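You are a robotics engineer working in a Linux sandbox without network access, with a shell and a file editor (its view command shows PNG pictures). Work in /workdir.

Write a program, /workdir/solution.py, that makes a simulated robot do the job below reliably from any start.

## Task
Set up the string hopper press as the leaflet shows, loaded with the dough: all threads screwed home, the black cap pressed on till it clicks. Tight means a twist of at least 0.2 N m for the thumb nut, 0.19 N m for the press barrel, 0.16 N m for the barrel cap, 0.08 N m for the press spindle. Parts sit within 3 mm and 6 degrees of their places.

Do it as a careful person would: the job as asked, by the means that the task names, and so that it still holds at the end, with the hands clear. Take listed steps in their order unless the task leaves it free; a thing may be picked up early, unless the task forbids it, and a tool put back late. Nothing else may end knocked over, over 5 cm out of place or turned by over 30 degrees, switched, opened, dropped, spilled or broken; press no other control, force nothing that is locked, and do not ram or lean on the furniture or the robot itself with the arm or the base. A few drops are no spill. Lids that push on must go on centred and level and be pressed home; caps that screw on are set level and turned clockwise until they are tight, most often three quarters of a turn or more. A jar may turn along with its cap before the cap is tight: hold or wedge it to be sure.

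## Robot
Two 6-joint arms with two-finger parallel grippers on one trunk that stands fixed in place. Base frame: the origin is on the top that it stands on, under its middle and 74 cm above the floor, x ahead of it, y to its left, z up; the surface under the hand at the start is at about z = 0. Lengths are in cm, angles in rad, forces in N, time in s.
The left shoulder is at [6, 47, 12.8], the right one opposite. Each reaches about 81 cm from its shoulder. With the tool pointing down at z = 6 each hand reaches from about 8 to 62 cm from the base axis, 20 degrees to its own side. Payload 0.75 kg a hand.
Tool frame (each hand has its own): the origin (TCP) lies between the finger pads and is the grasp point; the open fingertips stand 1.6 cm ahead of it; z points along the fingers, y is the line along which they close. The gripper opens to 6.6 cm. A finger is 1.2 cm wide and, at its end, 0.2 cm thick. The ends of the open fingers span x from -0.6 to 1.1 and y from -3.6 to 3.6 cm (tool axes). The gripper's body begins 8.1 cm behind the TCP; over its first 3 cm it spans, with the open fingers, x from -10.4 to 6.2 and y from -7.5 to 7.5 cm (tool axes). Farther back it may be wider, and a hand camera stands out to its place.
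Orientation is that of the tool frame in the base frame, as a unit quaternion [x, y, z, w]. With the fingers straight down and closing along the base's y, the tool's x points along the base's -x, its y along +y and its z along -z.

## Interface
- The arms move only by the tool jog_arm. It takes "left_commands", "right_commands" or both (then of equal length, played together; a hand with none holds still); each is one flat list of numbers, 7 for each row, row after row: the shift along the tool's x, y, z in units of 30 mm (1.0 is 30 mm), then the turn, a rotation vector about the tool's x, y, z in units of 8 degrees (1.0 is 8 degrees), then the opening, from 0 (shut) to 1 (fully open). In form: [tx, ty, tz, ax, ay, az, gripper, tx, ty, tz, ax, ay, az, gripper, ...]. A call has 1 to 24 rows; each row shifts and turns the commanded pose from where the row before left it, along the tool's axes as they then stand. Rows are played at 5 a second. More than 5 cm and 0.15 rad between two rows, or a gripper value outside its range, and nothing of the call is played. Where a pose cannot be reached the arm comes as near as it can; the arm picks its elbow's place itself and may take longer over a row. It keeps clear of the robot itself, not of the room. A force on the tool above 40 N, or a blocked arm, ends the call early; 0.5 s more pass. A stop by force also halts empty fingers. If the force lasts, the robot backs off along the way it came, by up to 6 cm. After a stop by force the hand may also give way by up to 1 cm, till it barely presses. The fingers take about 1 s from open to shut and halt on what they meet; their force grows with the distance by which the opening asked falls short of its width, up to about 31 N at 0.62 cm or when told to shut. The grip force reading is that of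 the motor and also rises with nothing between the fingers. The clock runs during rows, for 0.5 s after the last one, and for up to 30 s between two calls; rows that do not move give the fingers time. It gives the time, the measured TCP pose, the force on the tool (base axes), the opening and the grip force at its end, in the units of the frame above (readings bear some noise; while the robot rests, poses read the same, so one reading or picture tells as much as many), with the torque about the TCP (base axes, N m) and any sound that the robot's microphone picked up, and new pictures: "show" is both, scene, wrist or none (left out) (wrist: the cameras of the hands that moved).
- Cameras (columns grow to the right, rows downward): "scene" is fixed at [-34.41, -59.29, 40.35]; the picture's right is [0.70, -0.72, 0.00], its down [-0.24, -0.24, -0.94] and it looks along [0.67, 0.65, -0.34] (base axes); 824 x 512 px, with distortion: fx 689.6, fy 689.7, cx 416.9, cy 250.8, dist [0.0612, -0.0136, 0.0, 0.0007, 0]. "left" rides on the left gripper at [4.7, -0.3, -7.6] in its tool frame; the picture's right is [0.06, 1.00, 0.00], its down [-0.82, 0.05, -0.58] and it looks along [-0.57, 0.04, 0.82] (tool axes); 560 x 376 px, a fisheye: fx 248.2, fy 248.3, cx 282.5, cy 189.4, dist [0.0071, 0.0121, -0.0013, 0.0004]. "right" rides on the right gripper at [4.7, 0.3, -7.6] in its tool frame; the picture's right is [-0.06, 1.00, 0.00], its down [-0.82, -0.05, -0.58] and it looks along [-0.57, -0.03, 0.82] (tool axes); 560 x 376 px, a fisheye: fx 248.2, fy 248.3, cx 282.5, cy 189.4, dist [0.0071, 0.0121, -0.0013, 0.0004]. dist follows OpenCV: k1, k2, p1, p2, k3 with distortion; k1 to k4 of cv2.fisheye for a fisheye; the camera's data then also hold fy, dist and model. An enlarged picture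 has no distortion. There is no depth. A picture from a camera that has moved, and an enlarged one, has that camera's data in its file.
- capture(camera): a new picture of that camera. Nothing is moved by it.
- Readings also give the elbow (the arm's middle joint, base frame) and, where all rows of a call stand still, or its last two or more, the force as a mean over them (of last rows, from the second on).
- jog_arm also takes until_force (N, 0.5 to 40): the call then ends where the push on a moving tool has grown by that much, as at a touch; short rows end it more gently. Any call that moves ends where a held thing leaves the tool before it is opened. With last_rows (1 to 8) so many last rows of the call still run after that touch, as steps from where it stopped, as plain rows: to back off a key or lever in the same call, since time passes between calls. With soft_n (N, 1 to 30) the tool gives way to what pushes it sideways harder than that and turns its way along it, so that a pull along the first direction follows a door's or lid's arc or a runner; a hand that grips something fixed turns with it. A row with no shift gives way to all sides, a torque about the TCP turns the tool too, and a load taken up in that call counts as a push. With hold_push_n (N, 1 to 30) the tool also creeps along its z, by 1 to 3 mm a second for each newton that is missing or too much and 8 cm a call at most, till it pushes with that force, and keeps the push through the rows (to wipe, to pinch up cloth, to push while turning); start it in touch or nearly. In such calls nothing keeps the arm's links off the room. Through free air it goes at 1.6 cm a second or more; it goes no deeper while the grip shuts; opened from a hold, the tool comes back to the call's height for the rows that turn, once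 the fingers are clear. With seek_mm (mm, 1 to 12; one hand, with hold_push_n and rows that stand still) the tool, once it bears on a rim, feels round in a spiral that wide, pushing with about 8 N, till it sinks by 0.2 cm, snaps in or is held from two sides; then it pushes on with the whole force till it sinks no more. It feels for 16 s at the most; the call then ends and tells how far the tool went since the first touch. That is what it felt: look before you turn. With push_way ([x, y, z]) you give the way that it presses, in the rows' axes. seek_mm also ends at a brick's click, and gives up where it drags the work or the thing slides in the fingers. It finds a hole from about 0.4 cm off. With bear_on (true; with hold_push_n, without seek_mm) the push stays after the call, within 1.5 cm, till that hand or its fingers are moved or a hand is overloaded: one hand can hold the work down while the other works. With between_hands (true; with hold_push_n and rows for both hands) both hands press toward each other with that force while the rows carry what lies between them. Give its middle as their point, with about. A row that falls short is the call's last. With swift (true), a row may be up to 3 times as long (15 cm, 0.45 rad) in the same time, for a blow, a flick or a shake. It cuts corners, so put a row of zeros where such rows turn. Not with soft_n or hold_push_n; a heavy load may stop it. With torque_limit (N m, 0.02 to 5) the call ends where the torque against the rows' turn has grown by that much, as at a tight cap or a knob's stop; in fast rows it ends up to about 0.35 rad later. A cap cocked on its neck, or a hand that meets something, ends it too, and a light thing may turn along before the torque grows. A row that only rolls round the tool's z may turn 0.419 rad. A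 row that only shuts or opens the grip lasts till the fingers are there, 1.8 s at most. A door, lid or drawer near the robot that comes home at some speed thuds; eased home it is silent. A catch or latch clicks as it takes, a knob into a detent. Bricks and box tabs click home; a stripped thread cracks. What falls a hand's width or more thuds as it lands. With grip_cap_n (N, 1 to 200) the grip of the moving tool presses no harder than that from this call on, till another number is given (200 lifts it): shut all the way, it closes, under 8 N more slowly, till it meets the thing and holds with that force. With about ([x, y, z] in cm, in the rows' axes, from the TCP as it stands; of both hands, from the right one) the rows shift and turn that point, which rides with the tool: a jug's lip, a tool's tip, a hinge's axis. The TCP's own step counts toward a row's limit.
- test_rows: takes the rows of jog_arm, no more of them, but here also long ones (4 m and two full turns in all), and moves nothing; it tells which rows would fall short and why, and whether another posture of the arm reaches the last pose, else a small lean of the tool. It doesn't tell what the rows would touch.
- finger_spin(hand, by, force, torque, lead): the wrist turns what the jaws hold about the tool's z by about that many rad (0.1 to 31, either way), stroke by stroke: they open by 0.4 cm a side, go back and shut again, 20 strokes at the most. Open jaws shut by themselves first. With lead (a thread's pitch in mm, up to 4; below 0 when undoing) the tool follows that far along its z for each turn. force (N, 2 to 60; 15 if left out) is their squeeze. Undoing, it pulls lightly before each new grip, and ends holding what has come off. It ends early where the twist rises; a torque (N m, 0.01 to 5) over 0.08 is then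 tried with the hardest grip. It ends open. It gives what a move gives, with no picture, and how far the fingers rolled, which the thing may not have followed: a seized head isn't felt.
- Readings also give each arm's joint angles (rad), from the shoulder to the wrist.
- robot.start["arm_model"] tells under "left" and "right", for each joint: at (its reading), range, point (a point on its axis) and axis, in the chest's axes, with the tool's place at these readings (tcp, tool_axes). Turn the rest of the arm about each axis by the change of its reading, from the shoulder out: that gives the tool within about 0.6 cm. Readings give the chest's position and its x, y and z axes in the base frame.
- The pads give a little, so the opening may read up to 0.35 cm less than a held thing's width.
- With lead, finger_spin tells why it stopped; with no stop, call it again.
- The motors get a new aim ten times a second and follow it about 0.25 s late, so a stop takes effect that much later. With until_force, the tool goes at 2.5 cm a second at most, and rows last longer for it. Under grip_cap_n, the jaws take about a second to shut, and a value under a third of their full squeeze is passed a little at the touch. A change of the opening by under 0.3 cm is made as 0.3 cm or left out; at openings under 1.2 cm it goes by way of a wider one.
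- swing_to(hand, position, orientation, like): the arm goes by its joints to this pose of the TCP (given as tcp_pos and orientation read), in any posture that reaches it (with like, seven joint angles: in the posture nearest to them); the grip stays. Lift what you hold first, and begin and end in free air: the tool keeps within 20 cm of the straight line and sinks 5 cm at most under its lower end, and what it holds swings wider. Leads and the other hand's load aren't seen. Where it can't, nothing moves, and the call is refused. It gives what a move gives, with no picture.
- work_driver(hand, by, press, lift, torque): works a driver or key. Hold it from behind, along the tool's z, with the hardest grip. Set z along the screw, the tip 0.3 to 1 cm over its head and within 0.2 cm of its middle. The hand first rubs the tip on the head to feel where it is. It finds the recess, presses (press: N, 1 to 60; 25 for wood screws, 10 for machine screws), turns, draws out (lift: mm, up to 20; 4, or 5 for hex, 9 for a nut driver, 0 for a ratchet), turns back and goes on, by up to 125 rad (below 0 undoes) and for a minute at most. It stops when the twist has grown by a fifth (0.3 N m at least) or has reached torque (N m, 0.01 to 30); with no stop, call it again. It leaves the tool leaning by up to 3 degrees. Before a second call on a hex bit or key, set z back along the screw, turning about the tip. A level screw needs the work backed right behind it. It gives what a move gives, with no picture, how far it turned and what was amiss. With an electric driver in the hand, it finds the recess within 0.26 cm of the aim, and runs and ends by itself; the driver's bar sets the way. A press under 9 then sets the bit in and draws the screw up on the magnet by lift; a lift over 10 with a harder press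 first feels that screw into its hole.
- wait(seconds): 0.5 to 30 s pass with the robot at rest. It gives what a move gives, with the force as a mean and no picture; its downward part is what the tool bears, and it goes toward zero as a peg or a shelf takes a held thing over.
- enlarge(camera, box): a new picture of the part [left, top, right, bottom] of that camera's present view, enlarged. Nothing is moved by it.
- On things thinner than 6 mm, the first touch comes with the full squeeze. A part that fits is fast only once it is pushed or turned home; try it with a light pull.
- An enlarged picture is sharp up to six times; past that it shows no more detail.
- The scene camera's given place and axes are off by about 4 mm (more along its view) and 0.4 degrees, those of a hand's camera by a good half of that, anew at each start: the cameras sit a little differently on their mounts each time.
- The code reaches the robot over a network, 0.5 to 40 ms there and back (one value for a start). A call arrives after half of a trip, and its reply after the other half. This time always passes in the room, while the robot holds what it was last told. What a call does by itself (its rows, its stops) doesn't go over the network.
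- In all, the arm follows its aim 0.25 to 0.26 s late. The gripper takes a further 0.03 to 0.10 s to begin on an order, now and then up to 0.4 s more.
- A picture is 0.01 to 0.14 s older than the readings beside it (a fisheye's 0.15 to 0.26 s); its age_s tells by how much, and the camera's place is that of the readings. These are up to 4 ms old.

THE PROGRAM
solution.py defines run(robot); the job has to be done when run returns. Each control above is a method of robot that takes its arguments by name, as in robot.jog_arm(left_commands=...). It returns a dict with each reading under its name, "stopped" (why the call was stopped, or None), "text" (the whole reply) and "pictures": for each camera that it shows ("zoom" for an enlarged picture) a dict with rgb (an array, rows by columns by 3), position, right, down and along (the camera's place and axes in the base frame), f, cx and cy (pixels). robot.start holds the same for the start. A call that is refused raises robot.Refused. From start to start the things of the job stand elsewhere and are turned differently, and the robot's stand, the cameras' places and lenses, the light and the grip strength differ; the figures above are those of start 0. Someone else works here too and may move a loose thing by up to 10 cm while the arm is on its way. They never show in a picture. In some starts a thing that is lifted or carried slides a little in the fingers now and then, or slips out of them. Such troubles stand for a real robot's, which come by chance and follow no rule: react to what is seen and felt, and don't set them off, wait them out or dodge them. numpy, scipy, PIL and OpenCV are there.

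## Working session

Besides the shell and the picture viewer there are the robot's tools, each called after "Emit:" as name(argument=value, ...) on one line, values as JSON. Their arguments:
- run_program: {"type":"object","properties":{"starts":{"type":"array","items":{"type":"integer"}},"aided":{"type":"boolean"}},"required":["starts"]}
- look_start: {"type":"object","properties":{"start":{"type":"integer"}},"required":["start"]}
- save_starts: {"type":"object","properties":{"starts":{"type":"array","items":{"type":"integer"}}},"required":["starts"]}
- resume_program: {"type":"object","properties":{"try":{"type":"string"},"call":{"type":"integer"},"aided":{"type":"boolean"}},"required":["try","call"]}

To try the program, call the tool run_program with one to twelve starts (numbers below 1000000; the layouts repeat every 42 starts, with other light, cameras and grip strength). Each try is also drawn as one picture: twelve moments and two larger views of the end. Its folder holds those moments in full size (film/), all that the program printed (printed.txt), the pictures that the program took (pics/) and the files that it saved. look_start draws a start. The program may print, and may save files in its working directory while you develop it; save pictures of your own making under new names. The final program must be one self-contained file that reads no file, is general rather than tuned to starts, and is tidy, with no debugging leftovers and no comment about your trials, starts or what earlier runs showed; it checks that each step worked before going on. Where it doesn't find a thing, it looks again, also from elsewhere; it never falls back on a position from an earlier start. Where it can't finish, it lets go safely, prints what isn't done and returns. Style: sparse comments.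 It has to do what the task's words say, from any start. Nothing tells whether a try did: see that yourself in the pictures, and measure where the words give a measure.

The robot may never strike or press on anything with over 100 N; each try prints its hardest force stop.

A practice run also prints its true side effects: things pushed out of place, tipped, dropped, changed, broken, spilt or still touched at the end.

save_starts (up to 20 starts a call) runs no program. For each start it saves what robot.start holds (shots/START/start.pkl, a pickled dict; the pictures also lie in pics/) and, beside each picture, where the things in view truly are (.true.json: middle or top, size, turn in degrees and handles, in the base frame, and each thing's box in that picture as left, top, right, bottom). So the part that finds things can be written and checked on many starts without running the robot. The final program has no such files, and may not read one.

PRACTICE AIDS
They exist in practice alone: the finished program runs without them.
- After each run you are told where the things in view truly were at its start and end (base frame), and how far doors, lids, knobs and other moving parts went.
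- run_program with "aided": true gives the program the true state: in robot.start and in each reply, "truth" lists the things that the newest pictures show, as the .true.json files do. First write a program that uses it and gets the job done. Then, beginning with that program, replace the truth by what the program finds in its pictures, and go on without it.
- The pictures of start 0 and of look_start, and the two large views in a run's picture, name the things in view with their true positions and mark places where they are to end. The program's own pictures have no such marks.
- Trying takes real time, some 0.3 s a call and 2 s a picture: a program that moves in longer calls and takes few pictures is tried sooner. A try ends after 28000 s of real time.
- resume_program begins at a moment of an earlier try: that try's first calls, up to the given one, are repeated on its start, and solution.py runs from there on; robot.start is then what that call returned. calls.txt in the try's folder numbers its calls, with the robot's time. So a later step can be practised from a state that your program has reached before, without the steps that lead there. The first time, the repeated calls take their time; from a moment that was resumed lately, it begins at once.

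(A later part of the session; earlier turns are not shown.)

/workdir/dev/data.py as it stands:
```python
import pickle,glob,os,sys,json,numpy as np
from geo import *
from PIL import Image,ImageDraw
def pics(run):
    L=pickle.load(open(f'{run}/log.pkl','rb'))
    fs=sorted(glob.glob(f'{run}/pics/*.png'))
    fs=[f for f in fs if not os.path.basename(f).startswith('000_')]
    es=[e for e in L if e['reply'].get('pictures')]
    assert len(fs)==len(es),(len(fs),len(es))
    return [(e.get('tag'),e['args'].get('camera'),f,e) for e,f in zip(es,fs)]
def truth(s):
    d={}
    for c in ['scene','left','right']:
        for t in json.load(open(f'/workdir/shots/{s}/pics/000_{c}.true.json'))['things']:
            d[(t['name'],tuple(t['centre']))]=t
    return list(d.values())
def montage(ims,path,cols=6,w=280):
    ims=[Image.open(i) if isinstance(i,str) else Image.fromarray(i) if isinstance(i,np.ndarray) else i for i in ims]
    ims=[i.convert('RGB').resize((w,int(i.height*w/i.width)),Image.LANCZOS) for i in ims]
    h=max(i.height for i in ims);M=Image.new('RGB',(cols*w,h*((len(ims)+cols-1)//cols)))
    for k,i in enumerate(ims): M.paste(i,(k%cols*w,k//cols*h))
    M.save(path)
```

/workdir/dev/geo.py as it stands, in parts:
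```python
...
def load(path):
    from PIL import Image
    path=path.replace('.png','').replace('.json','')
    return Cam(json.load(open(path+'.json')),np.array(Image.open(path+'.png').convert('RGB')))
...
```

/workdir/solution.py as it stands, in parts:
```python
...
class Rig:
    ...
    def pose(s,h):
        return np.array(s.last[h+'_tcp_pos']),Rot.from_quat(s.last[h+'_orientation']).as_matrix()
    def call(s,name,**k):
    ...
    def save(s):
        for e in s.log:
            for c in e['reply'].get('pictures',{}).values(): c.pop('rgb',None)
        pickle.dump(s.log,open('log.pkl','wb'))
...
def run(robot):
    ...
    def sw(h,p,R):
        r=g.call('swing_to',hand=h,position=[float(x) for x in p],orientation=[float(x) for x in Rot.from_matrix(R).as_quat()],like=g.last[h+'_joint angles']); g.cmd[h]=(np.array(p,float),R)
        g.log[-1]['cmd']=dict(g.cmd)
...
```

View /tmp/a.png

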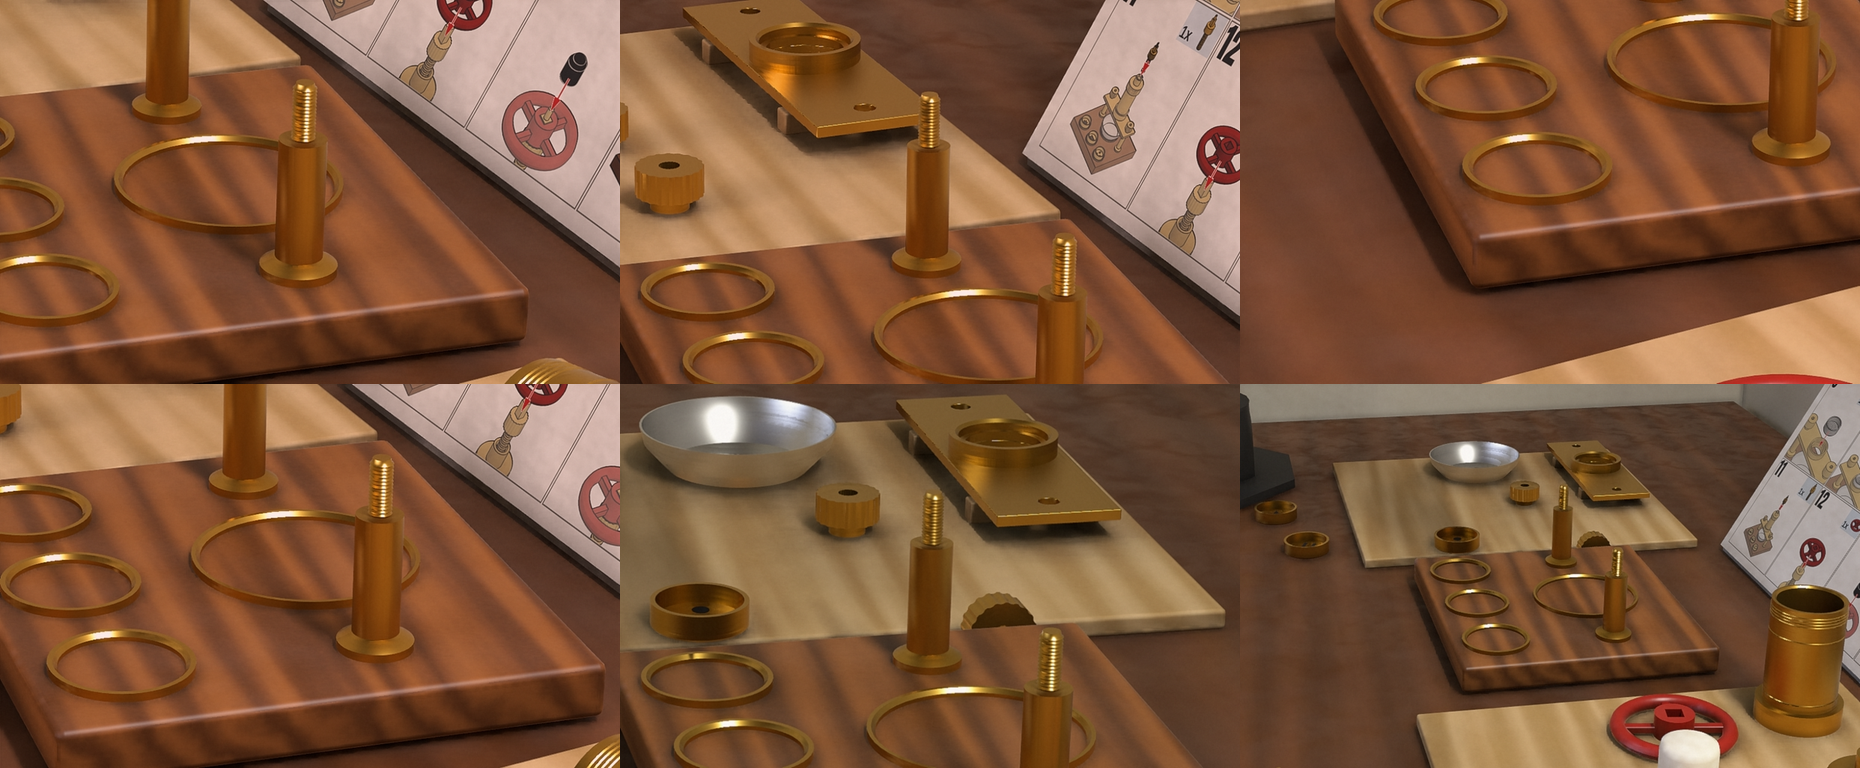

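```bash
mkdir -p /workdir/src; cd /workdir/src; cat > a_geometry.py <<'EOF'
"""Assembles the string hopper press with two arms, guided by the hand cameras."""
import os

os.environ.setdefault("OPENBLAS_NUM_THREADS", "1")

import cv2
import numpy as np
from scipy.spatial.transform import Rotation

cv2.setNumThreads(1)
X, Y, Z = np.eye(3)
DEG = np.pi / 180
norm = np.linalg.norm


def unit(v):
    v = np.asarray(v, float)
    return v / (norm(v, axis=-1, keepdims=True) + 1e-12)


def cross(a, b):
    a, b = np.asarray(a), np.asarray(b)
    return a[..., [1, 2, 0]] * b[..., [2, 0, 1]] - a[..., [2, 0, 1]] * b[..., [1, 2, 0]]


def turn(vector):
    return cv2.Rodrigues(np.array(vector, float))[0]


def turn_vector(R):
    return Rotation.from_matrix(R[:3, :3]).as_rotvec()


def frame(R=None, p=None):
    M = np.eye(4)
    if R is not None:
        M[:3, :3] = R
    if p is not None:
        M[:3, 3] = p
    return M


def shift(x=0.0, y=0.0, z=0.0):
    return frame(p=(x, y, z))


def spin(angle, axis=Z):
    return frame(turn(axis * angle))


def inverse(M):
    return frame(M[:3, :3].T, -M[:3, :3].T @ M[:3, 3])


def carry(M, points):
    return np.asarray(points, float) @ M[:3, :3].T + M[:3, 3]


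def moved(M, by):
    return frame(M[:3, :3], M[:3, 3] + by)


def orthonormal(R):
    u, _, v = np.linalg.svd(R)
    return u @ v


def angle_between(a, b):
    return float(np.arctan2(norm(cross(a, b)), np.dot(a, b)))


def swing(a, b):
    """The shortest rotation that takes direction a to direction b."""
    axis = cross(a, b)
    if norm(axis) < 1e-9:
        axis = cross(a, X if abs(a[0]) < 0.9 else Y)
    return turn(unit(axis) * angle_between(a, b))


def heading(angle):
    return np.array([np.cos(angle), np.sin(angle), 0.0])


def wrap(angle, period=2 * np.pi):
    return (angle + period / 2) % period - period / 2


def difference(A, B):
    """Shift and turn, in the outer axes, that lead from frame B to frame A."""
    return np.r_[A[:3, 3] - B[:3, 3], turn_vector(A[:3, :3] @ B[:3, :3].T)]


def stepped(M, step):
    return frame(turn(step[3:]) @ M[:3, :3], M[:3, 3] + step[:3])
EOF
cat > b_solids.py <<'EOF'


# ---------------------------------------------------------------- solids

class Lathe:
    """A solid of revolution about z; its outline runs anticlockwise in (r, z)."""

    def __init__(self, outline, faint=()):
        self.v = np.array(outline, float)
        self.d = np.roll(self.v, -1, 0) - self.v
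        self.length = norm(self.d, axis=1)
        self.n = self.d[:, ::-1] * [1, -1] / self.length[:, None]
        before = np.roll(self.n, 1, 0)
        self.bend = np.arctan2(before[:, 0] * self.n[:, 1] - before[:, 1] * self.n[:, 0],
                               (before * self.n).sum(1))
        self.sharp = abs(self.bend) > 0.42
        self.sharp[list(faint)] = False
        self.face = self.v[:, 0] + self.d[:, 0] / 2 > 1e-6
        self.low = np.array([-self.v[:, 0].max()] * 2 + [self.v[:, 1].min()])
        self.high = np.array([self.v[:, 0].max()] * 2 + [self.v[:, 1].max()])

    def edges(self, eye, step):
        """Creases and outlines seen from the eye: points, tangents, outward normals, tags."""
        r, z = self.v.T
        count = np.where(r > 0, np.maximum(8, 2 * np.pi * r / step), 0).astype(int)
        i = np.repeat(np.arange(len(r)), count)
        a = (np.arange(len(i)) - (np.cumsum(count) - count)[i] + 0.37 * i) / count[i] * 2 * np.pi
        c, s = np.cos(a), np.sin(a)
        sight = np.c_[eye[0] * c + eye[1] * s - r[i], eye[2] - z[i]]
        f0, f1 = (sight * self.n[i - 1]).sum(1) > 0, (sight * self.n[i]).sum(1) > 0
        keep = (self.sharp[i] & f0 & f1) | ((self.bend[i] > 0) & (f0 != f1))
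        i, c, s = i[keep], c[keep], s[keep]
        n = unit(self.n[i - 1] + self.n[i])
        rims = (np.c_[r[i] * c, r[i] * s, z[i]], np.c_[-s, c, 0 * c],
                np.c_[n[:, 0] * c, n[:, 0] * s, n[:, 1]], i + 0.0)
        cosine = ((self.n * self.v).sum(1) - self.n[:, 1] * eye[2]) / (self.n[:, 0] * np.hypot(*eye[:2]) + 1e-9)
        count = np.where(self.face & (abs(cosine) < 1) & (self.n[:, 0] > 0), self.length / step + 0.5, 0).astype(int)
        i = np.repeat(np.arange(len(r)), count)
        u = np.tile((np.arange(len(i)) - (np.cumsum(count) - count)[i] + 0.5) / count[i], 2)
        a = np.arctan2(eye[1], eye[0]) + np.r_[np.arccos(cosine[i]), -np.arccos(cosine[i])]
        i, c, s = np.tile(i, 2), np.cos(a), np.sin(a)
        p, d, n = self.v[i] + u[:, None] * self.d[i], self.d[i] / self.length[i, None], self.n[i]
        sides = [np.c_[w[:, 0] * c, w[:, 0] * s, w[:, 1]] for w in (p, d, n)] + [i + u]
        return [np.concatenate(pair) for pair in zip(rims, sides)]

    def first_hit(self, eye, rays):
        v, d, (nr, nz) = self.v[self.face], self.d[self.face], self.n[self.face].T
        c = nr * v[:, 0] + nz * (v[:, 1] - eye[2])
        flat, mixed, own = (rays[:, :2] ** 2).sum(1)[:, None], (rays[:, :2] @ eye[:2])[:, None], eye[:2] @ eye[:2]
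        up = rays[:, 2:]
        A, B, C = nr ** 2 * flat - (nz * up) ** 2 + 1e-12, nr ** 2 * mixed + nz * up * c, nr ** 2 * own - c ** 2
        root = np.sqrt(np.maximum(B * B - A * C, 0))
        best = np.inf
        for t in ((-B - root) / A, (-B + root) / A):
            r = np.sqrt(np.maximum(own + t * (2 * mixed + t * flat), 0)) - v[:, 0]
            z = eye[2] + t * up - v[:, 1]
            along = (r * d[:, 0] + z * d[:, 1]) / (d ** 2).sum(1)
            good = (t > 0) & (along >= 0) & (along <= 1) & (abs(r * nr + z * nz) < 1e-4)
            best = np.minimum(best, np.where(good, t, np.inf).min(1))
        return best

    def distance(self, points):
        q = np.c_[np.hypot(points[:, 0], points[:, 1]), points[:, 2]][:, None] - self.v
        u = np.clip((q * self.d).sum(2) / self.length ** 2, 0, 1)
        gap = norm(q - u[..., None] * self.d, axis=2)[:, self.face].min(1)
        z = q[..., 1]
        crossed = ((z > 0) != (z > self.d[:, 1])) & (q[..., 0] < z * self.d[:, 0] / (self.d[:, 1] + 1e-12))
        return np.where(crossed.sum(1) % 2, -gap, gap)


def slab(eye, rays, low, high):
    a, b = (low - eye) / (rays + 1e-12), (high - eye) / (rays + 1e-12)
    near, far = np.minimum(a, b).max(1), np.maximum(a, b).min(1)
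    return np.where((near < far) & (far > 0), near, np.inf)


class Block:
    def __init__(self, low, high, drawn=True):
        self.low, self.high, self.drawn = np.array(low, float), np.array(high, float), drawn

    def edges(self, eye, step):
        found = [[np.zeros((0, 3))] * 3 + [np.zeros(0)]]
        ends = self.low, self.high
        for k in range(3 * self.drawn):
            i, j = (k + 1) % 3, (k + 2) % 3
            count = max(1, int((self.high[k] - self.low[k]) / step))
            for a, b in ((0, 0), (0, 1), (1, 0), (1, 1)):
                if (eye[i] - ends[a][i]) * (a - 0.5) > 0 or (eye[j] - ends[b][j]) * (b - 0.5) > 0:
                    p, t, n = np.zeros((3, count, 3))
                    p[:, k] = self.low[k] + (np.arange(count) + 0.5) / count * (self.high[k] - self.low[k])
                    p[:, i], p[:, j], t[:, k], n[:, i], n[:, j] = ends[a][i], ends[b][j], 1, a - 0.5, b - 0.5
                    found.append([p, t, n, np.zeros(count)])
        return [np.concatenate(column) for column in zip(*found)]

    def first_hit(self, eye, rays):
        return slab(eye, rays, self.low, self.high)

    def distance(self, points):
        out = np.maximum(self.low - points, points - self.high)
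        return norm(np.maximum(out, 0), axis=1) + np.minimum(out.max(1), 0)


class Figure:
    """A closed line drawn on a level face."""

    def __init__(self, corners, z):
        self.corners = np.c_[corners, np.full(len(corners), z)]
        self.low, self.high = self.corners.min(0), self.corners.max(0)

    def edges(self, eye, step):
        d = np.roll(self.corners, -1, 0) - self.corners
        ends = np.cumsum(norm(d, axis=1))
        count = max(8, int(ends[-1] / step))
        s = (np.arange(count) + 0.5) / count * ends[-1]
        i = np.searchsorted(ends, s)
        t = unit(d[i])
        return [self.corners[i] + d[i] - t * (ends[i] - s)[:, None], t, np.tile(Z, (count, 1)), np.zeros(count)]

    def first_hit(self, eye, rays):
        return np.full(len(rays), np.inf)

    def distance(self, points):
        return np.full(len(points), np.inf)


class Shape:
    """Several solids, each in a frame of its own."""

    def __init__(self, *pieces):
        self.pieces = [p if isinstance(p, tuple) else (p, np.eye(4)) for p in pieces]
        corners = np.array([carry(M, np.where(np.indices((2, 2, 2)).reshape(3, -1).T, s.high, s.low))
                            for s, M in self.pieces]).reshape(-1, 3)
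        self.low, self.high = corners.min(0), corners.max(0)
        self.middle, self.radius = (self.low + self.high) / 2, norm(self.high - self.low) / 2

    def placed(self, M):
        return Shape(*[(solid, M @ own) for solid, own in self.pieces])

    def __add__(self, other):
        return Shape(*self.pieces, *other.pieces)

    def first_hit(self, eye, rays):
        best = np.full(len(rays), np.inf)
        for solid, M in self.pieces:
            o, d = (eye - M[:3, 3]) @ M[:3, :3], rays @ M[:3, :3]
            near = np.flatnonzero(slab(o, d, solid.low - 0.01, solid.high + 0.01) < best)
            if len(near):
                best[near] = np.minimum(best[near], solid.first_hit(o, d[near]))
        return best

    def edges(self, eye, step):
        found = []
        for k, (solid, M) in enumerate(self.pieces):
            p, t, n, tag = solid.edges((eye - M[:3, 3]) @ M[:3, :3], step)
            found.append([carry(M, p), t @ M[:3, :3].T, n @ M[:3, :3].T, tag + 100 * k])
        p, t, n, tag = [np.concatenate(column) for column in zip(*found)]
        seen = self.first_hit(eye, p + 0.02 * n - eye) > 1
        return p[seen], t[seen], tag[seen]

    def distance(self, points, within=3.0):
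        best = np.full(len(points), within)
        for solid, M in self.pieces:
            p = (points - M[:3, 3]) @ M[:3, :3]
            near = np.flatnonzero(np.maximum(solid.low - p, p - solid.high).max(1) < best)
            if len(near):
                best[near] = np.minimum(best[near], solid.distance(p[near]))
        return best
EOF
cat > d_view.py <<'EOF'


# ---------------------------------------------------------------- pictures

class View:
    """One picture; `pose` is the camera's frame in the base frame."""

    def __init__(self, picture):
        self.rgb = picture["rgb"]
        self.pose = frame(orthonormal(np.array([picture[k] for k in ("right", "down", "along")]).T),
                          picture["position"])
        self.f = np.array([picture["f"], picture.get("fy", picture["f"])])
        self.centre = np.array([picture["cx"], picture["cy"]])
        self.fisheye = np.array(picture["dist"][:4]) if picture.get("model") == "fisheye" else None
        self.size = np.array(self.rgb.shape[1::-1])
        self.free = np.ones(self.rgb.shape[:2], np.uint8)
        self.tensors = {}

    def bulge(self, angle):
        return 1 + np.polyval(np.r_[self.fisheye[::-1], 0], angle ** 2)

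    def pixels(self, points):
        """Points in the camera's axes to pixels."""
        if self.fisheye is None:
            return points[..., :2] / np.maximum(points[..., 2:], 1e-3) * self.f + self.centre
        r = norm(points[..., :2], axis=-1, keepdims=True) + 1e-9
        angle = np.arctan2(r, points[..., 2:])
        return points[..., :2] / r * angle * self.bulge(angle) * self.f + self.centre

    def rays(self, pixels):
        flat = (np.asarray(pixels, float) - self.centre) / self.f
        if self.fisheye is None:
            return unit(np.concatenate([flat, np.ones_like(flat[..., :1])], -1))
        angle = r = norm(flat, axis=-1, keepdims=True) + 1e-9
        for _ in range(6):
            angle = r / self.bulge(angle)
        return np.concatenate([flat / r * np.sin(angle), np.cos(angle)], -1)

    def project(self, points):
        return self.pixels(carry(inverse(self.pose), points))

    def ground(self, pixels, z):
        rays, eye = self.rays(pixels) @ self.pose[:3, :3].T, self.pose[:3, 3]
        return eye + rays * ((z - eye[2]) / np.minimum(rays[..., 2], -1e-3))[..., None]

    def shows(self, pixels, border=3):
        inside = ((pixels > border) & (pixels < self.size - 1 - border)).all(-1)
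        u = np.clip(pixels, 0, self.size - 1).astype(int)
        return inside & (self.free[u[..., 1], u[..., 0]] > 0)

    def tensor(self, blur=1.0):
        """Colour structure tensor (xx, xy, yy) in units of the picture's usual grain."""
        if blur not in self.tensors:
            r, g, b = cv2.split(cv2.GaussianBlur(np.log(self.rgb.astype(np.float32) + 14), (0, 0), blur))
            light = cv2.merge([(r + g + b) / 3, (r - b) * 0.8, (r + b) * 0.6 - g * 1.2])
            gx, gy = (cv2.Sobel(light, cv2.CV_32F, *d, scale=blur / 8) for d in ((1, 0), (0, 1)))
            J = cv2.merge([cv2.transform(m, np.ones((1, 3))) for m in (gx * gx, gx * gy, gy * gy)])
            usual = np.median((J[::4, ::4, 0] + J[::4, ::4, 2])[self.rgb[::4, ::4].max(2) > 40], overwrite_input=True)
            self.tensors[blur] = J / np.float32(np.clip(np.nan_to_num(usual) * 9, 0.012 ** 2, 0.03 ** 2))
        return self.tensors[blur]

    def responses(self, blur, spread):
        """Edge strength across each of eight directions, thickened by `spread` pixels."""
        if (blur, spread) not in self.tensors:
            J, maps = self.tensor(blur), []
            for a in np.arange(8) * np.pi / 8:
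                c, s = np.cos(2 * a), np.sin(2 * a)
                lead = np.maximum(cv2.transform(J, np.array([[1.25 * c - 0.25, 2.5 * s, -1.25 * c - 0.25]])), 0)
                m = cv2.dilate(lead / (lead + 1), np.ones((spread, spread), np.uint8))
                m = cv2.GaussianBlur(m, (0, 0), spread / 3)
                maps.append(np.where(self.free > 0, m - 0.6 * cv2.blur(m, (8 * spread, 8 * spread)), 0))
            self.tensors[blur, spread] = np.array(maps, np.float32)
        return self.tensors[blur, spread]


def outline(view, shape, pose, spacing, others=None):
    """The visible edges of a shape: points, pixels, normals in the picture and tags."""
    local = inverse(pose) @ view.pose
    eye = local[:3, 3]
    p, t, tag = shape.edges(eye, spacing * norm(eye - shape.middle) / view.f[0])
    back = inverse(local)
    pixels = view.pixels(carry(back, p))
    along = view.pixels(carry(back, p + 0.01 * t)) - pixels
    points = carry(pose, p)
    keep = view.shows(pixels)
    if others is not None and keep.any():
        keep[keep] = others.first_hit(view.pose[:3, 3], points[keep] - view.pose[:3, 3]) > 0.995
    return points[keep], pixels[keep], unit(along[keep, ::-1] * [1, -1]), tag[keep]


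def peaks(view, pixels, normals, reach, blur):
    """Edge peaks along each normal: their offsets in pixels and their strengths from 0 to 1."""
    steps = np.arange(-reach, reach + 0.1, 0.5 * blur)
    at = (pixels[:, None] + steps[:, None] * normals[:, None]).astype(np.float32)
    J = cv2.remap(view.tensor(blur), at, None, cv2.INTER_LINEAR)
    nx, ny = normals[:, :1], normals[:, 1:]
    across = J[..., 0] * nx * nx + 2 * J[..., 1] * nx * ny + J[..., 2] * ny * ny
    lead = np.maximum(across - 5 * (J[..., 0] + J[..., 2] - across), 0)[:, 1:-1]
    e = np.sqrt(np.maximum(across, 0))
    a, b, c = e[:, :-2], e[:, 1:-1], e[:, 2:]
    top = (b > a) & (b >= c) & view.shows(at[:, 1:-1], 1)
    offsets = steps[1:-1] + 0.25 * blur * np.where(top, (a - c) / np.minimum(a - 2 * b + c, -1e-9), 0)
    strength = np.where(top, lead / (lead + 1), 0)
    best = np.argsort(-strength * np.exp(-0.5 * (offsets / reach) ** 2), 1)[:, :5]
    return np.take_along_axis(offsets, best, 1), np.take_along_axis(strength, best, 1)


def sensitivity(view, points, normals, about):
    """How far each edge point moves along its normal for a shift and a turn about a point."""
    local = carry(inverse(view.pose), points)
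    here = view.pixels(local)
    push = np.stack([((view.pixels(local + 1e-3 * axis) - here) * normals).sum(1) for axis in (X, Y, Z)], 1)
    push = push @ view.pose[:3, :3].T * 1e3
    return np.c_[push, cross(points - about, push)]


class Fit:
    def __init__(self, pose, score=0.0, count=0, information=None):
        self.pose, self.score, self.count = pose, score, count
        self.information = np.zeros((6, 6)) if information is None else information


def belief(pose, place, angle, axes=None):
    """Information matrix for a frame known to within `place` cm and `angle` rad along its own axes."""
    R = pose[:3, :3] if axes is None else axes
    information = np.zeros((6, 6))
    information[:3, :3] = R @ np.diag(np.ones(3) / np.square(place)) @ R.T
    information[3:, 3:] = R @ np.diag(np.ones(3) / np.square(angle)) @ R.T
    return information


def refine(views, shape, pose, prior, slack=6.0, others=None, anchor=None, spacing=5.0, finest=0.9):
    """Pulls a shape's edges onto those of the pictures, from `slack` pixels off."""
    anchor = pose if anchor is None else anchor
    sigma, result = max(slack, finest), Fit(pose)
    for last in range(2):
        while True:
            blur = 2.0 if sigma > 4.5 else 1.0
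            found = []
            for view in views:
                points, pixels, normals, _ = outline(view, shape, pose, spacing, others)
                if len(points):
                    found.append((sensitivity(view, points, normals, pose[:3, 3]),
                                  *peaks(view, pixels, normals, 2.5 * sigma + 2, blur)))
            if sum(len(f[0]) for f in found) < 12:
                return Fit(pose)
            J, offsets, strength = [np.concatenate(column) for column in zip(*found)]
            step, off = np.zeros(6), difference(pose, anchor)
            trust = min(0.25, 60 / len(J)) / sigma ** 2
            for _ in range(6):
                miss = offsets - (J @ step)[:, None]
                like = strength * np.exp(-0.5 * (miss / sigma) ** 2)
                share = like / (like.sum(1, keepdims=True) + 0.25)
                information = (J.T * share.sum(1)) @ J * trust
                step += np.linalg.solve(information + prior, J.T @ (share * miss).sum(1) * trust - prior @ (off + step))
            pose = stepped(pose, step)
            result = Fit(pose, float(like.max(1).mean()), len(J), information)
            if sigma <= finest:
                break
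            sigma = max(finest, sigma * 0.6)
    return result


def search(view, shape, poses, reach, others=None, stride=3, keep=3):
    """Slides each guess over the picture by up to `reach` pixels and returns the best ones."""
    maps = view.responses(1.0 if stride < 4 else 2.0, stride + 1 - stride % 2 + 2)
    pad = int(reach) + stride
    padded = np.pad(maps, ((0, 0), (pad, pad), (pad, pad)))
    width, area = padded.shape[2], padded[0].size
    steps = np.arange(-(int(reach) // stride), int(reach) // stride + 1) * stride
    du, dv = (g.ravel() for g in np.meshgrid(steps, steps))
    found = []
    for pose in poses:
        _, pixels, normals, _ = outline(view, shape, pose, 7.0, others)
        if len(pixels) < 12:
            continue
        if len(pixels) > 240:
            some = np.linspace(0, len(pixels) - 1, 240).astype(int)
            pixels, normals = pixels[some], normals[some]
        way = np.round(np.arctan2(normals[:, 1], normals[:, 0]) / (np.pi / 8)).astype(int) % 8
        u, v = np.round(pixels + pad).astype(int).T
        score = padded.take((way * area + v * width + u)[:, None] + dv * width + du).mean(0)
        score -= 0.04 * (du ** 2 + dv ** 2) / max(reach, 1) ** 2
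        k, middle = score.argmax(), pixels.mean(0)
        slide = view.pose @ frame(swing(view.rays(middle), view.rays(middle + [du[k], dv[k]]))) @ inverse(view.pose)
        found.append(Fit(slide @ pose, float(score[k]), len(pixels)))
    return sorted(found, key=lambda f: -f.score)[:keep]
EOF
cd /workdir; cat > build.py <<'EOF'
import glob,sys
def text(skip=()):
    return ''.join(open(f).read() for f in sorted(glob.glob('/workdir/src/*.py')) if not any(s in f for s in skip))
if __name__=='__main__':
    t=text()
    for extra in sys.argv[1:]: t+='\n\n'+open(extra).read()
    open('/workdir/solution.py','w').write(t); compile(t,'solution.py','exec'); print(len(t.splitlines()),'lines')
EOF
cat > dev/lib.py <<'EOF'
import sys,glob,json,pickle,os,time
for _f in sorted(glob.glob('/workdir/src/*.py')): exec(compile(open(_f).read(),_f,'exec'),globals())
from PIL import Image
np.set_printoptions(precision=3,suppress=True,linewidth=200)
from data import pics,truth,montage
def loadpic(path):
    path=path.replace('.png','').replace('.json','')
    d=json.load(open(path+'.json')); d['rgb']=np.array(Image.open(path+'.png').convert('RGB')); return d
def draw(view,items,scale=1,gain=1.0,mask=True):
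    im=np.clip(view.rgb*gain,0,255).astype(np.uint8).copy()
    if mask: im[view.free==0]=im[view.free==0]//2+np.array([0,0,60],np.uint8)
    if scale!=1: im=cv2.resize(im,None,fx=scale,fy=scale,interpolation=cv2.INTER_CUBIC)
    cols=[(0,255,0),(0,255,255),(255,0,255),(255,0,0),(60,120,255)]
    for k,it in enumerate(items):
        _,px,_,_=outline(view,it[0],it[1],4.0/scale*1.5,it[2] if len(it)>2 else None)
        for u in (px+.5)*scale-.5: cv2.circle(im,tuple(int(round(x*16)) for x in u),12,cols[k%5],-1,cv2.LINE_AA,4)
    return im
def label(im,t):
    cv2.putText(im,t,(4,18),cv2.FONT_HERSHEY_SIMPLEX,.6,(0,0,0),3); cv2.putText(im,t,(4,18),cv2.FONT_HERSHEY_SIMPLEX,.6,(255,255,255),1); return im
def readpose(r,h): return frame(Rotation.from_quat(r[h+'_orientation']).as_matrix(),r[h+'_tcp_pos'])
EOF
python -c "
import sys; sys.path.insert(0,'dev')
from lib import *
P=pics('runs/009_start8'); montage([P[i][2] for i in [1,5,18,22]],'/tmp/a.png',cols=2,w=900)
im=np.array(Image.open('/tmp/a.png')).astype(float); Image.fromarray((255*(im/255)**.55).astype(np.uint8)).save('/tmp/a.png')
for i in range(6): print(P[i][3]['args'],P[i][3]['last']['left_finger_gap'])
"
```

```text
{'camera': 'left'} 6.61
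{'camera': 'left', 'box': [150, 80, 410, 340]} 6.61
{'camera': 'left'} 3.29
{'camera': 'left', 'box': [150, 80, 410, 340]} 3.29
{'camera': 'left'} 1.3
{'camera': 'left', 'box': [150, 80, 410, 340]} 1.3
```

View /tmp/a.png

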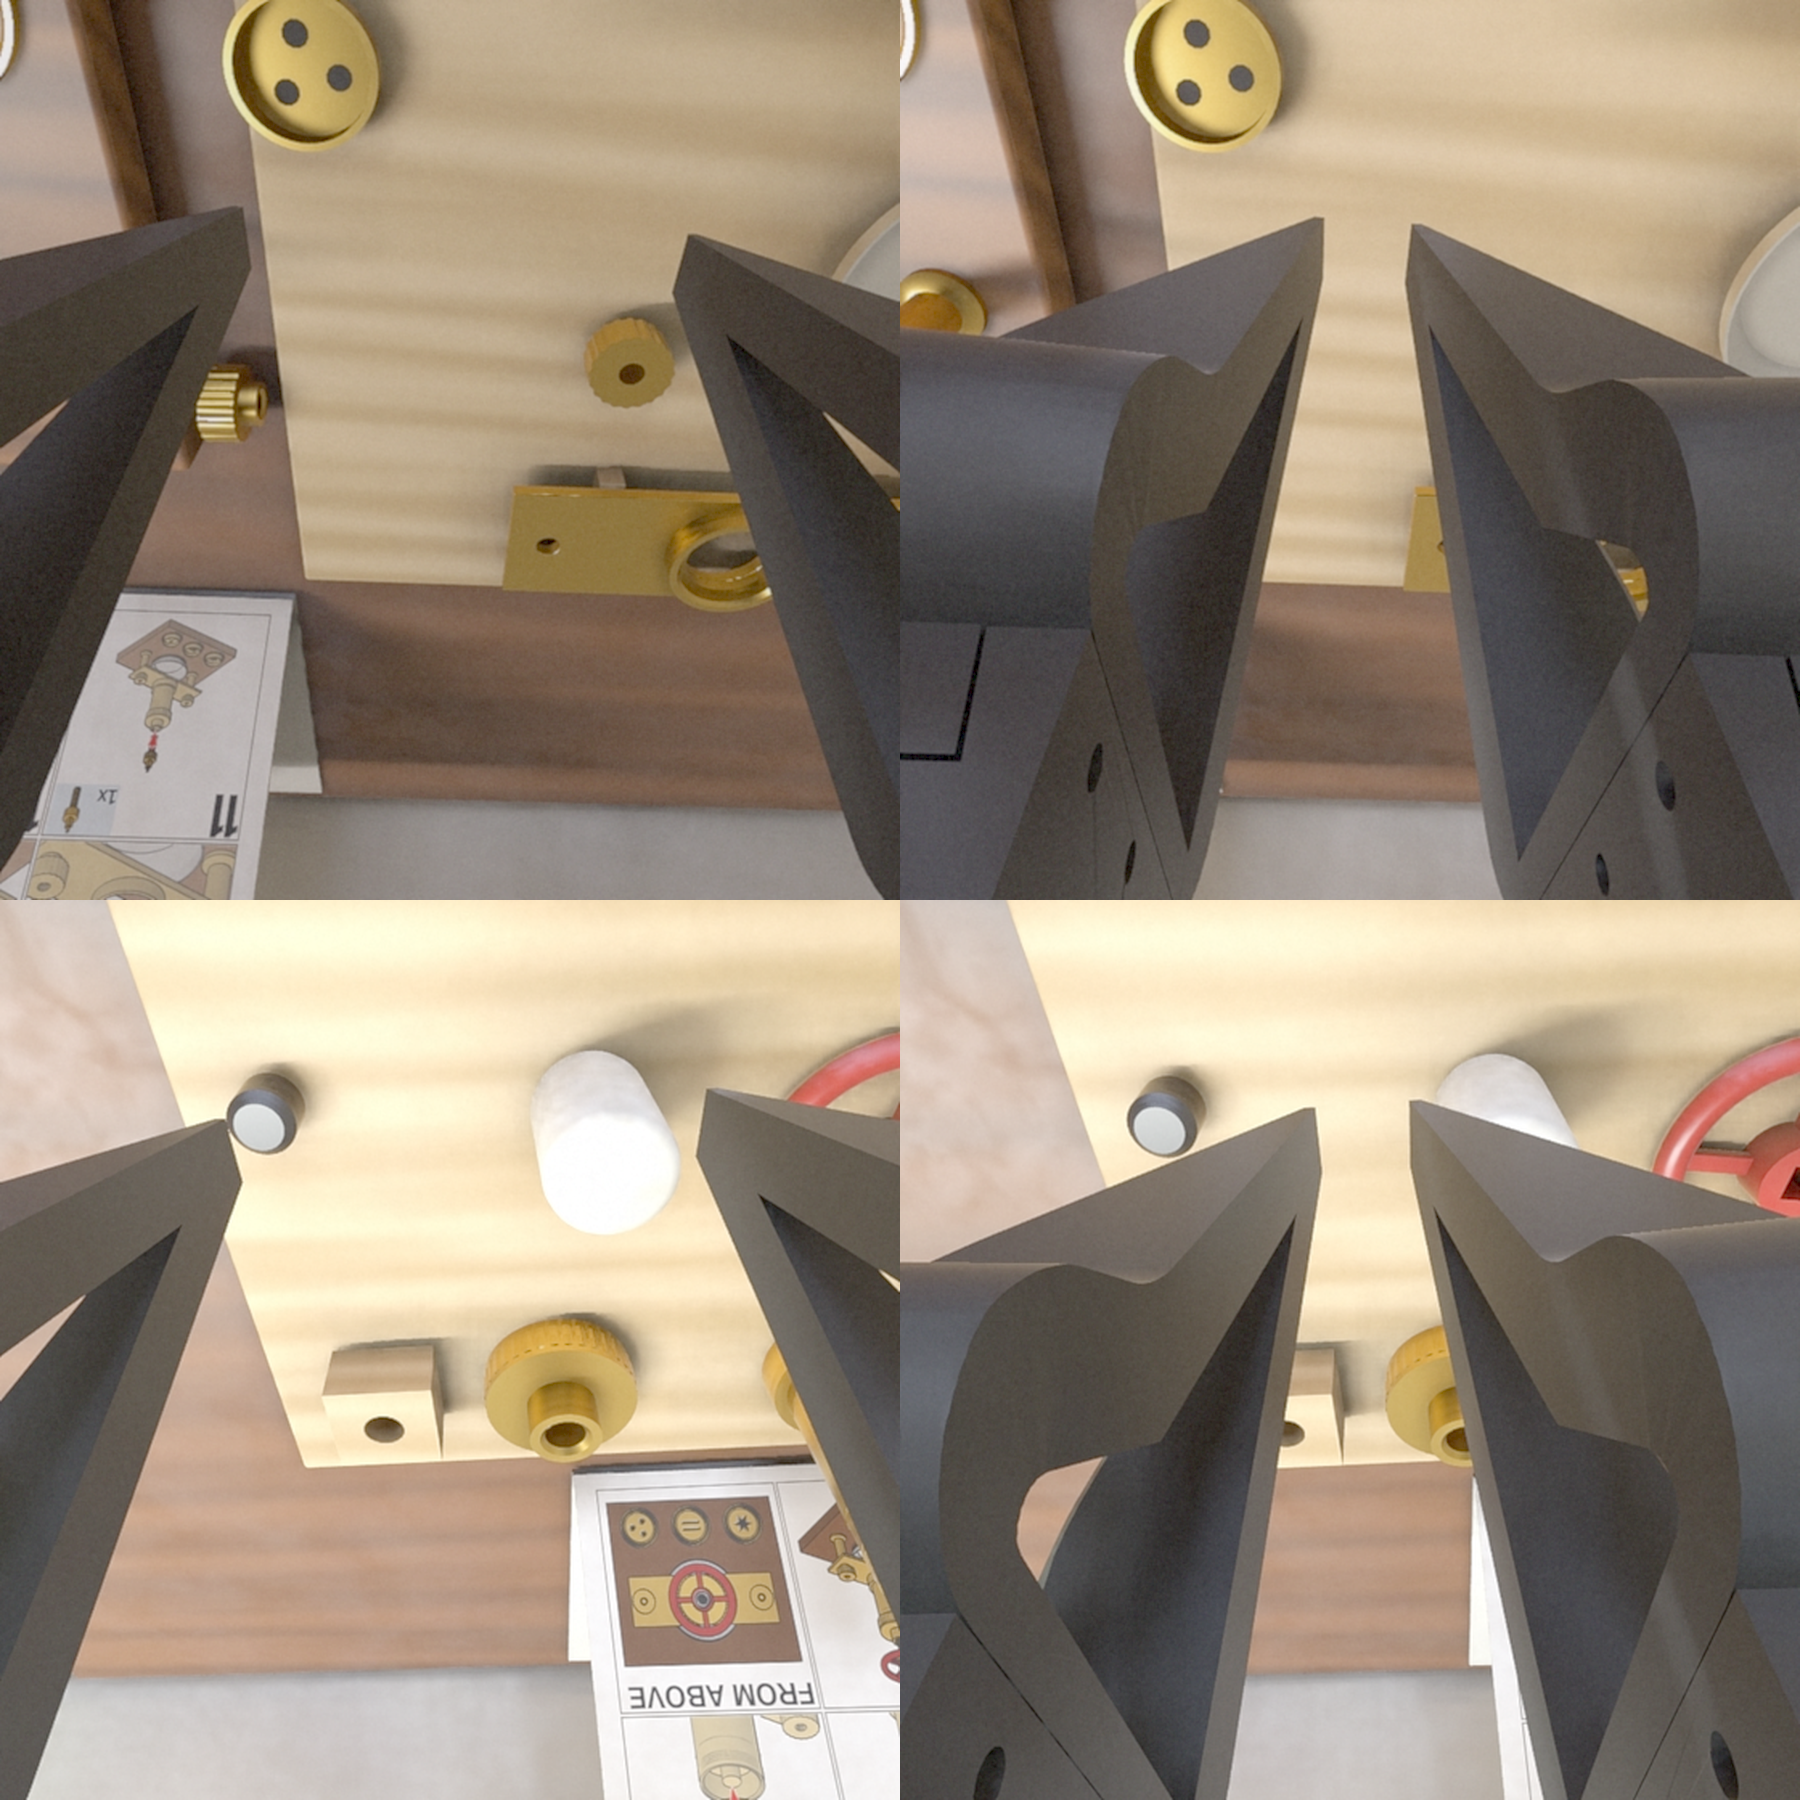

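```bash
cd /workdir; cat > /tmp/t.py <<'EOF'
import sys; sys.path.insert(0,'dev')
from lib import *
from scipy.optimize import least_squares
P=pics('runs/009_start8')
def cam(i,h):
    v=View(loadpic(P[i][2])); v.pose=inverse(readpose(P[i][3]['last'],h))@v.pose; return v
obs={ # feature: [(pic,side,u,v)]
'tip+':[(1,-1,243,207),(1,1,688,235),(5,-1,424,218),(5,1,512,224)],
'tip-':[(1,-1,251,267),(1,1,673,292),(5,-1,423,278),(5,1,506,284)],
'apex':[(1,-1,197,305),(1,1,727,335),(5,-1,402,318),(5,1,529,324)],
'far-':[(5,-1,288,852),(5,1,619,861)],
'notch':[(5,-1,312,374),(5,1,650,392)],
'hole+':[(5,-1,307,511),(5,1,642,528)],
'btop':[(5,-1,270,357),(5,1,715,381)],
'bbot':[(5,-1,192,632),(5,1,793,652)],
'tipout':[(1,-1,229,206),(1,1,700,235),(5,-1,412,217),(5,1,523,225)]}
V={i:cam(i,'left') for i in(1,5)};G={1:6.61,5:1.3}
print(V[1].pose)
def res(x):
    r=[]
    for k,(n,l) in enumerate(obs.items()):
        for i,s,u,v in l:
            p=np.array([x[8+2*k],s*(G[i]/2+x[6]+(x[7] if n=='tipout' else 0)),x[9+2*k]])
            r+=list(V[i].pixels(carry(inverse(stepped(V[i].pose,x[:6])),p))-((np.array([u,v])+.5)*560/900-.5))
    return np.r_[r,x[:3]/.2,x[3:6]/.004]
s=least_squares(res,np.zeros(8+2*len(obs)));x=s.x
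print(x[:8],np.abs(s.fun).max())
for k,n in enumerate(obs): print(n,x[8+2*k:10+2*k])
P=pics('runs/009_start8')
for i in (26,27,28): print(P[i][3]['last']['left_tcp_pos'],P[i][3]['last']['right_tcp_pos'],P[i][3]['last']['right_orientation'])
montage([P[i][2] for i in (26,27)],'/tmp/a.png',cols=2,w=900)
im=np.array(Image.open('/tmp/a.png')).astype(float); Image.fromarray((255*(im/255)**.6).astype(np.uint8)).save('/tmp/a.png')
EOF
python /tmp/t.py
```

```text
[[ 0.06  -0.817 -0.574  4.665]
 [ 0.998  0.051  0.031 -0.189]
 [ 0.004 -0.575  0.818 -7.504]
 [ 0.     0.     0.     1.   ]]
[ 0.     0.116  0.     0.018 -0.     0.007  0.09   0.084] 4.485826528004651
tip+ [0.539 2.235]
tip- [-0.472  2.219]
apex [ 0.193 -0.124]
far- [ 1.151 -6.308]
notch [ 2.933 -5.145]
hole+ [ 2.425 -5.472]
btop [ 3.397 -5.692]
bbot [ 3.184 -6.552]
tipout [0.688 1.892]
[30.07, 29.84, 21.15] [33.68, -22.46, 14.58] [-0.558, 0.83, -0.002, -0.01]
[30.06, 29.86, 21.16] [33.75, -22.21, 14.5] [0.181, 0.984, -0.006, -0.007]
[30.05, 29.87, 21.18] [33.76, -22.17, 14.53] [0.825, 0.566, -0.009, 0.001]
```

View /tmp/a.png

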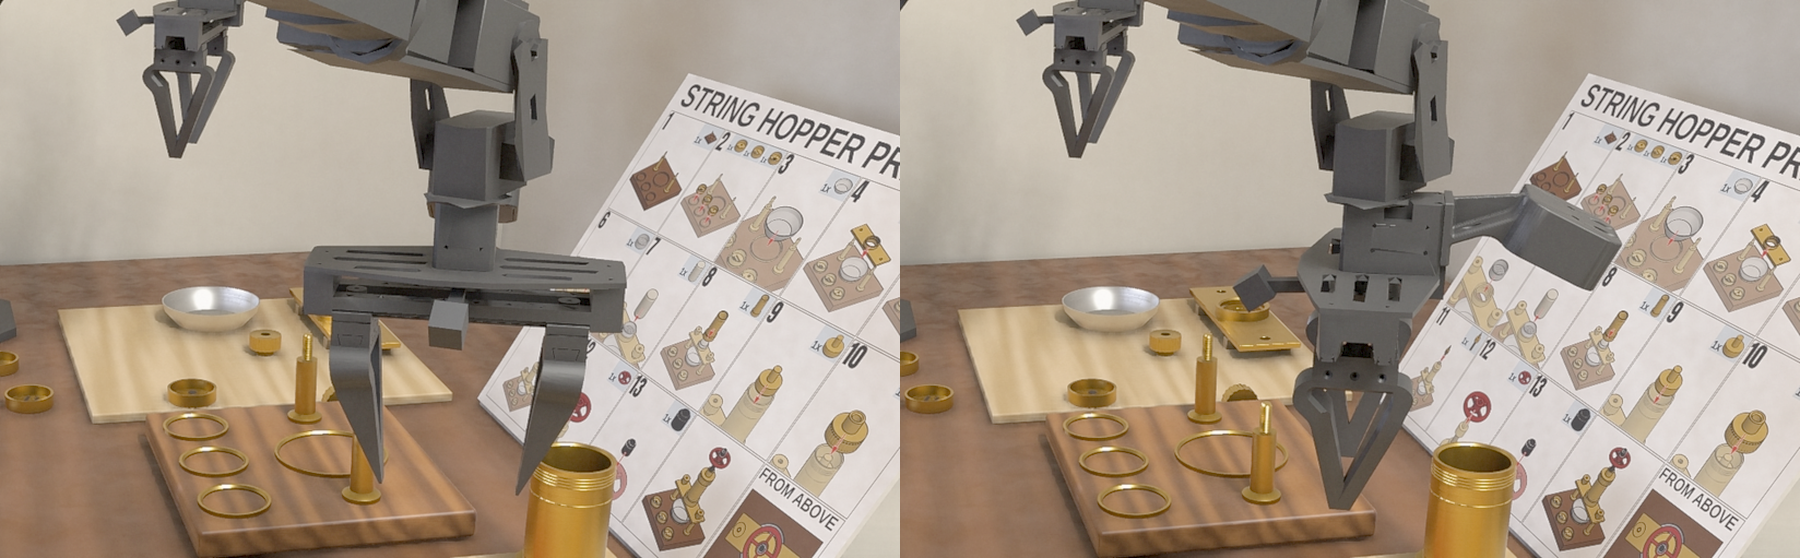

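```bash
cd /workdir; cat > /tmp/t.py <<'EOF'
import sys; sys.path.insert(0,'dev')
from lib import *
from scipy.optimize import least_squares
P=pics('runs/009_start8')
def cam(i,h):
    v=View(loadpic(P[i][2])); v.pose=inverse(readpose(P[i][3]['last'],h))@v.pose; return v
def sub(v,u,w):
    g=cv2.cvtColor(v.rgb,cv2.COLOR_RGB2GRAY)
    p=((np.array([[u,w]],np.float32)+.5)*560/900-.5)
    return p[0]
for h,a,b,obs in [('left',1,5,{
'tip+':[(0,-1,243,207),(0,1,688,235),(1,-1,424,218),(1,1,512,224)],
'tip-':[(0,-1,251,267),(0,1,673,292),(1,-1,423,278),(1,1,506,284)],
'apex':[(0,-1,197,305),(0,1,727,335),(1,-1,402,318),(1,1,529,324)]}),
('right',18,22,{
'tip+':[(0,-1,224,219),(0,1,707,189),(1,-1,415,208),(1,1,510,201)],
'tip-':[(0,-1,242,281),(0,1,696,254),(1,-1,421,270),(1,1,510,263)],
'apex':[(0,-1,182,324),(0,1,759,294),(1,-1,395,311),(1,1,534,305)]})]:
  V=[cam(a,h),cam(b,h)];G=[P[i][3]['last'][h+'_finger_gap'] for i in(a,b)]
  def res(x):
    r=[]
    for k,(n,l) in enumerate(obs.items()):
        for i,s,u,v in l:
            p=x[7+3*k:10+3*k]+[0,G[i]/2,0];p=p*[1,s,1]+[0,x[6]*i,0]
            r+=list(V[i].pixels(carry(inverse(stepped(V[i].pose,x[:6])),p))-sub(V[i],u,v))
    return np.r_[r,x[:3]/.2,x[3:6]/.004,x[6]/.03]
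  s=least_squares(res,np.zeros(7+3*len(obs)));x=s.x
  print(h,G,x[:7],s.fun.round(1), V[0].pose[:3,3],V[0].f,V[0].centre)
  for k,n in enumerate(obs): print(n,x[7+3*k:10+3*k])
EOF
python /tmp/t.py
```

```text
left [6.61, 1.3] [ 0.    -0.102  0.     0.003 -0.    -0.002 -0.037] [-0.   0.  -0.  -0.7  0.2  0.6  0.3  0.1 -0.4  0.4 -0.2  0.  -0.1  0.2 -0.1 -0.7 -0.2  0.1 -0.2 -0.1  0.3 -0.3  0.3  0.2  0.  -0.5  0.   0.7 -0.  -0.5 -1.2] [ 4.665 -0.189 -7.504] [420.9 420.9] [286.5 227.2]
tip+ [0.657 0.008 1.96 ]
tip- [-0.312  0.001  1.918]
apex [0.041 0.191 0.126]
right [6.61, 1.3] [-0.    -0.09  -0.     0.    -0.     0.003 -0.025] [-0.1 -0.1 -0.1  0.6 -0.5 -0.7 -0.3  0.2  0.  -0.7  0.1  0.3  0.3 -0.5  0.3  0.8 -0.3  0.1 -0.3 -0.6  0.4  0.7  0.4 -0.2 -0.  -0.5 -0.   0.  -0.   0.7 -0.8] [ 4.755  0.305 -7.601] [420.9 420.9] [286.5 227.2]
tip+ [1.24  0.002 1.229]
tip- [ 0.275 -0.002  1.254]
apex [ 0.61   0.193 -0.508]
```

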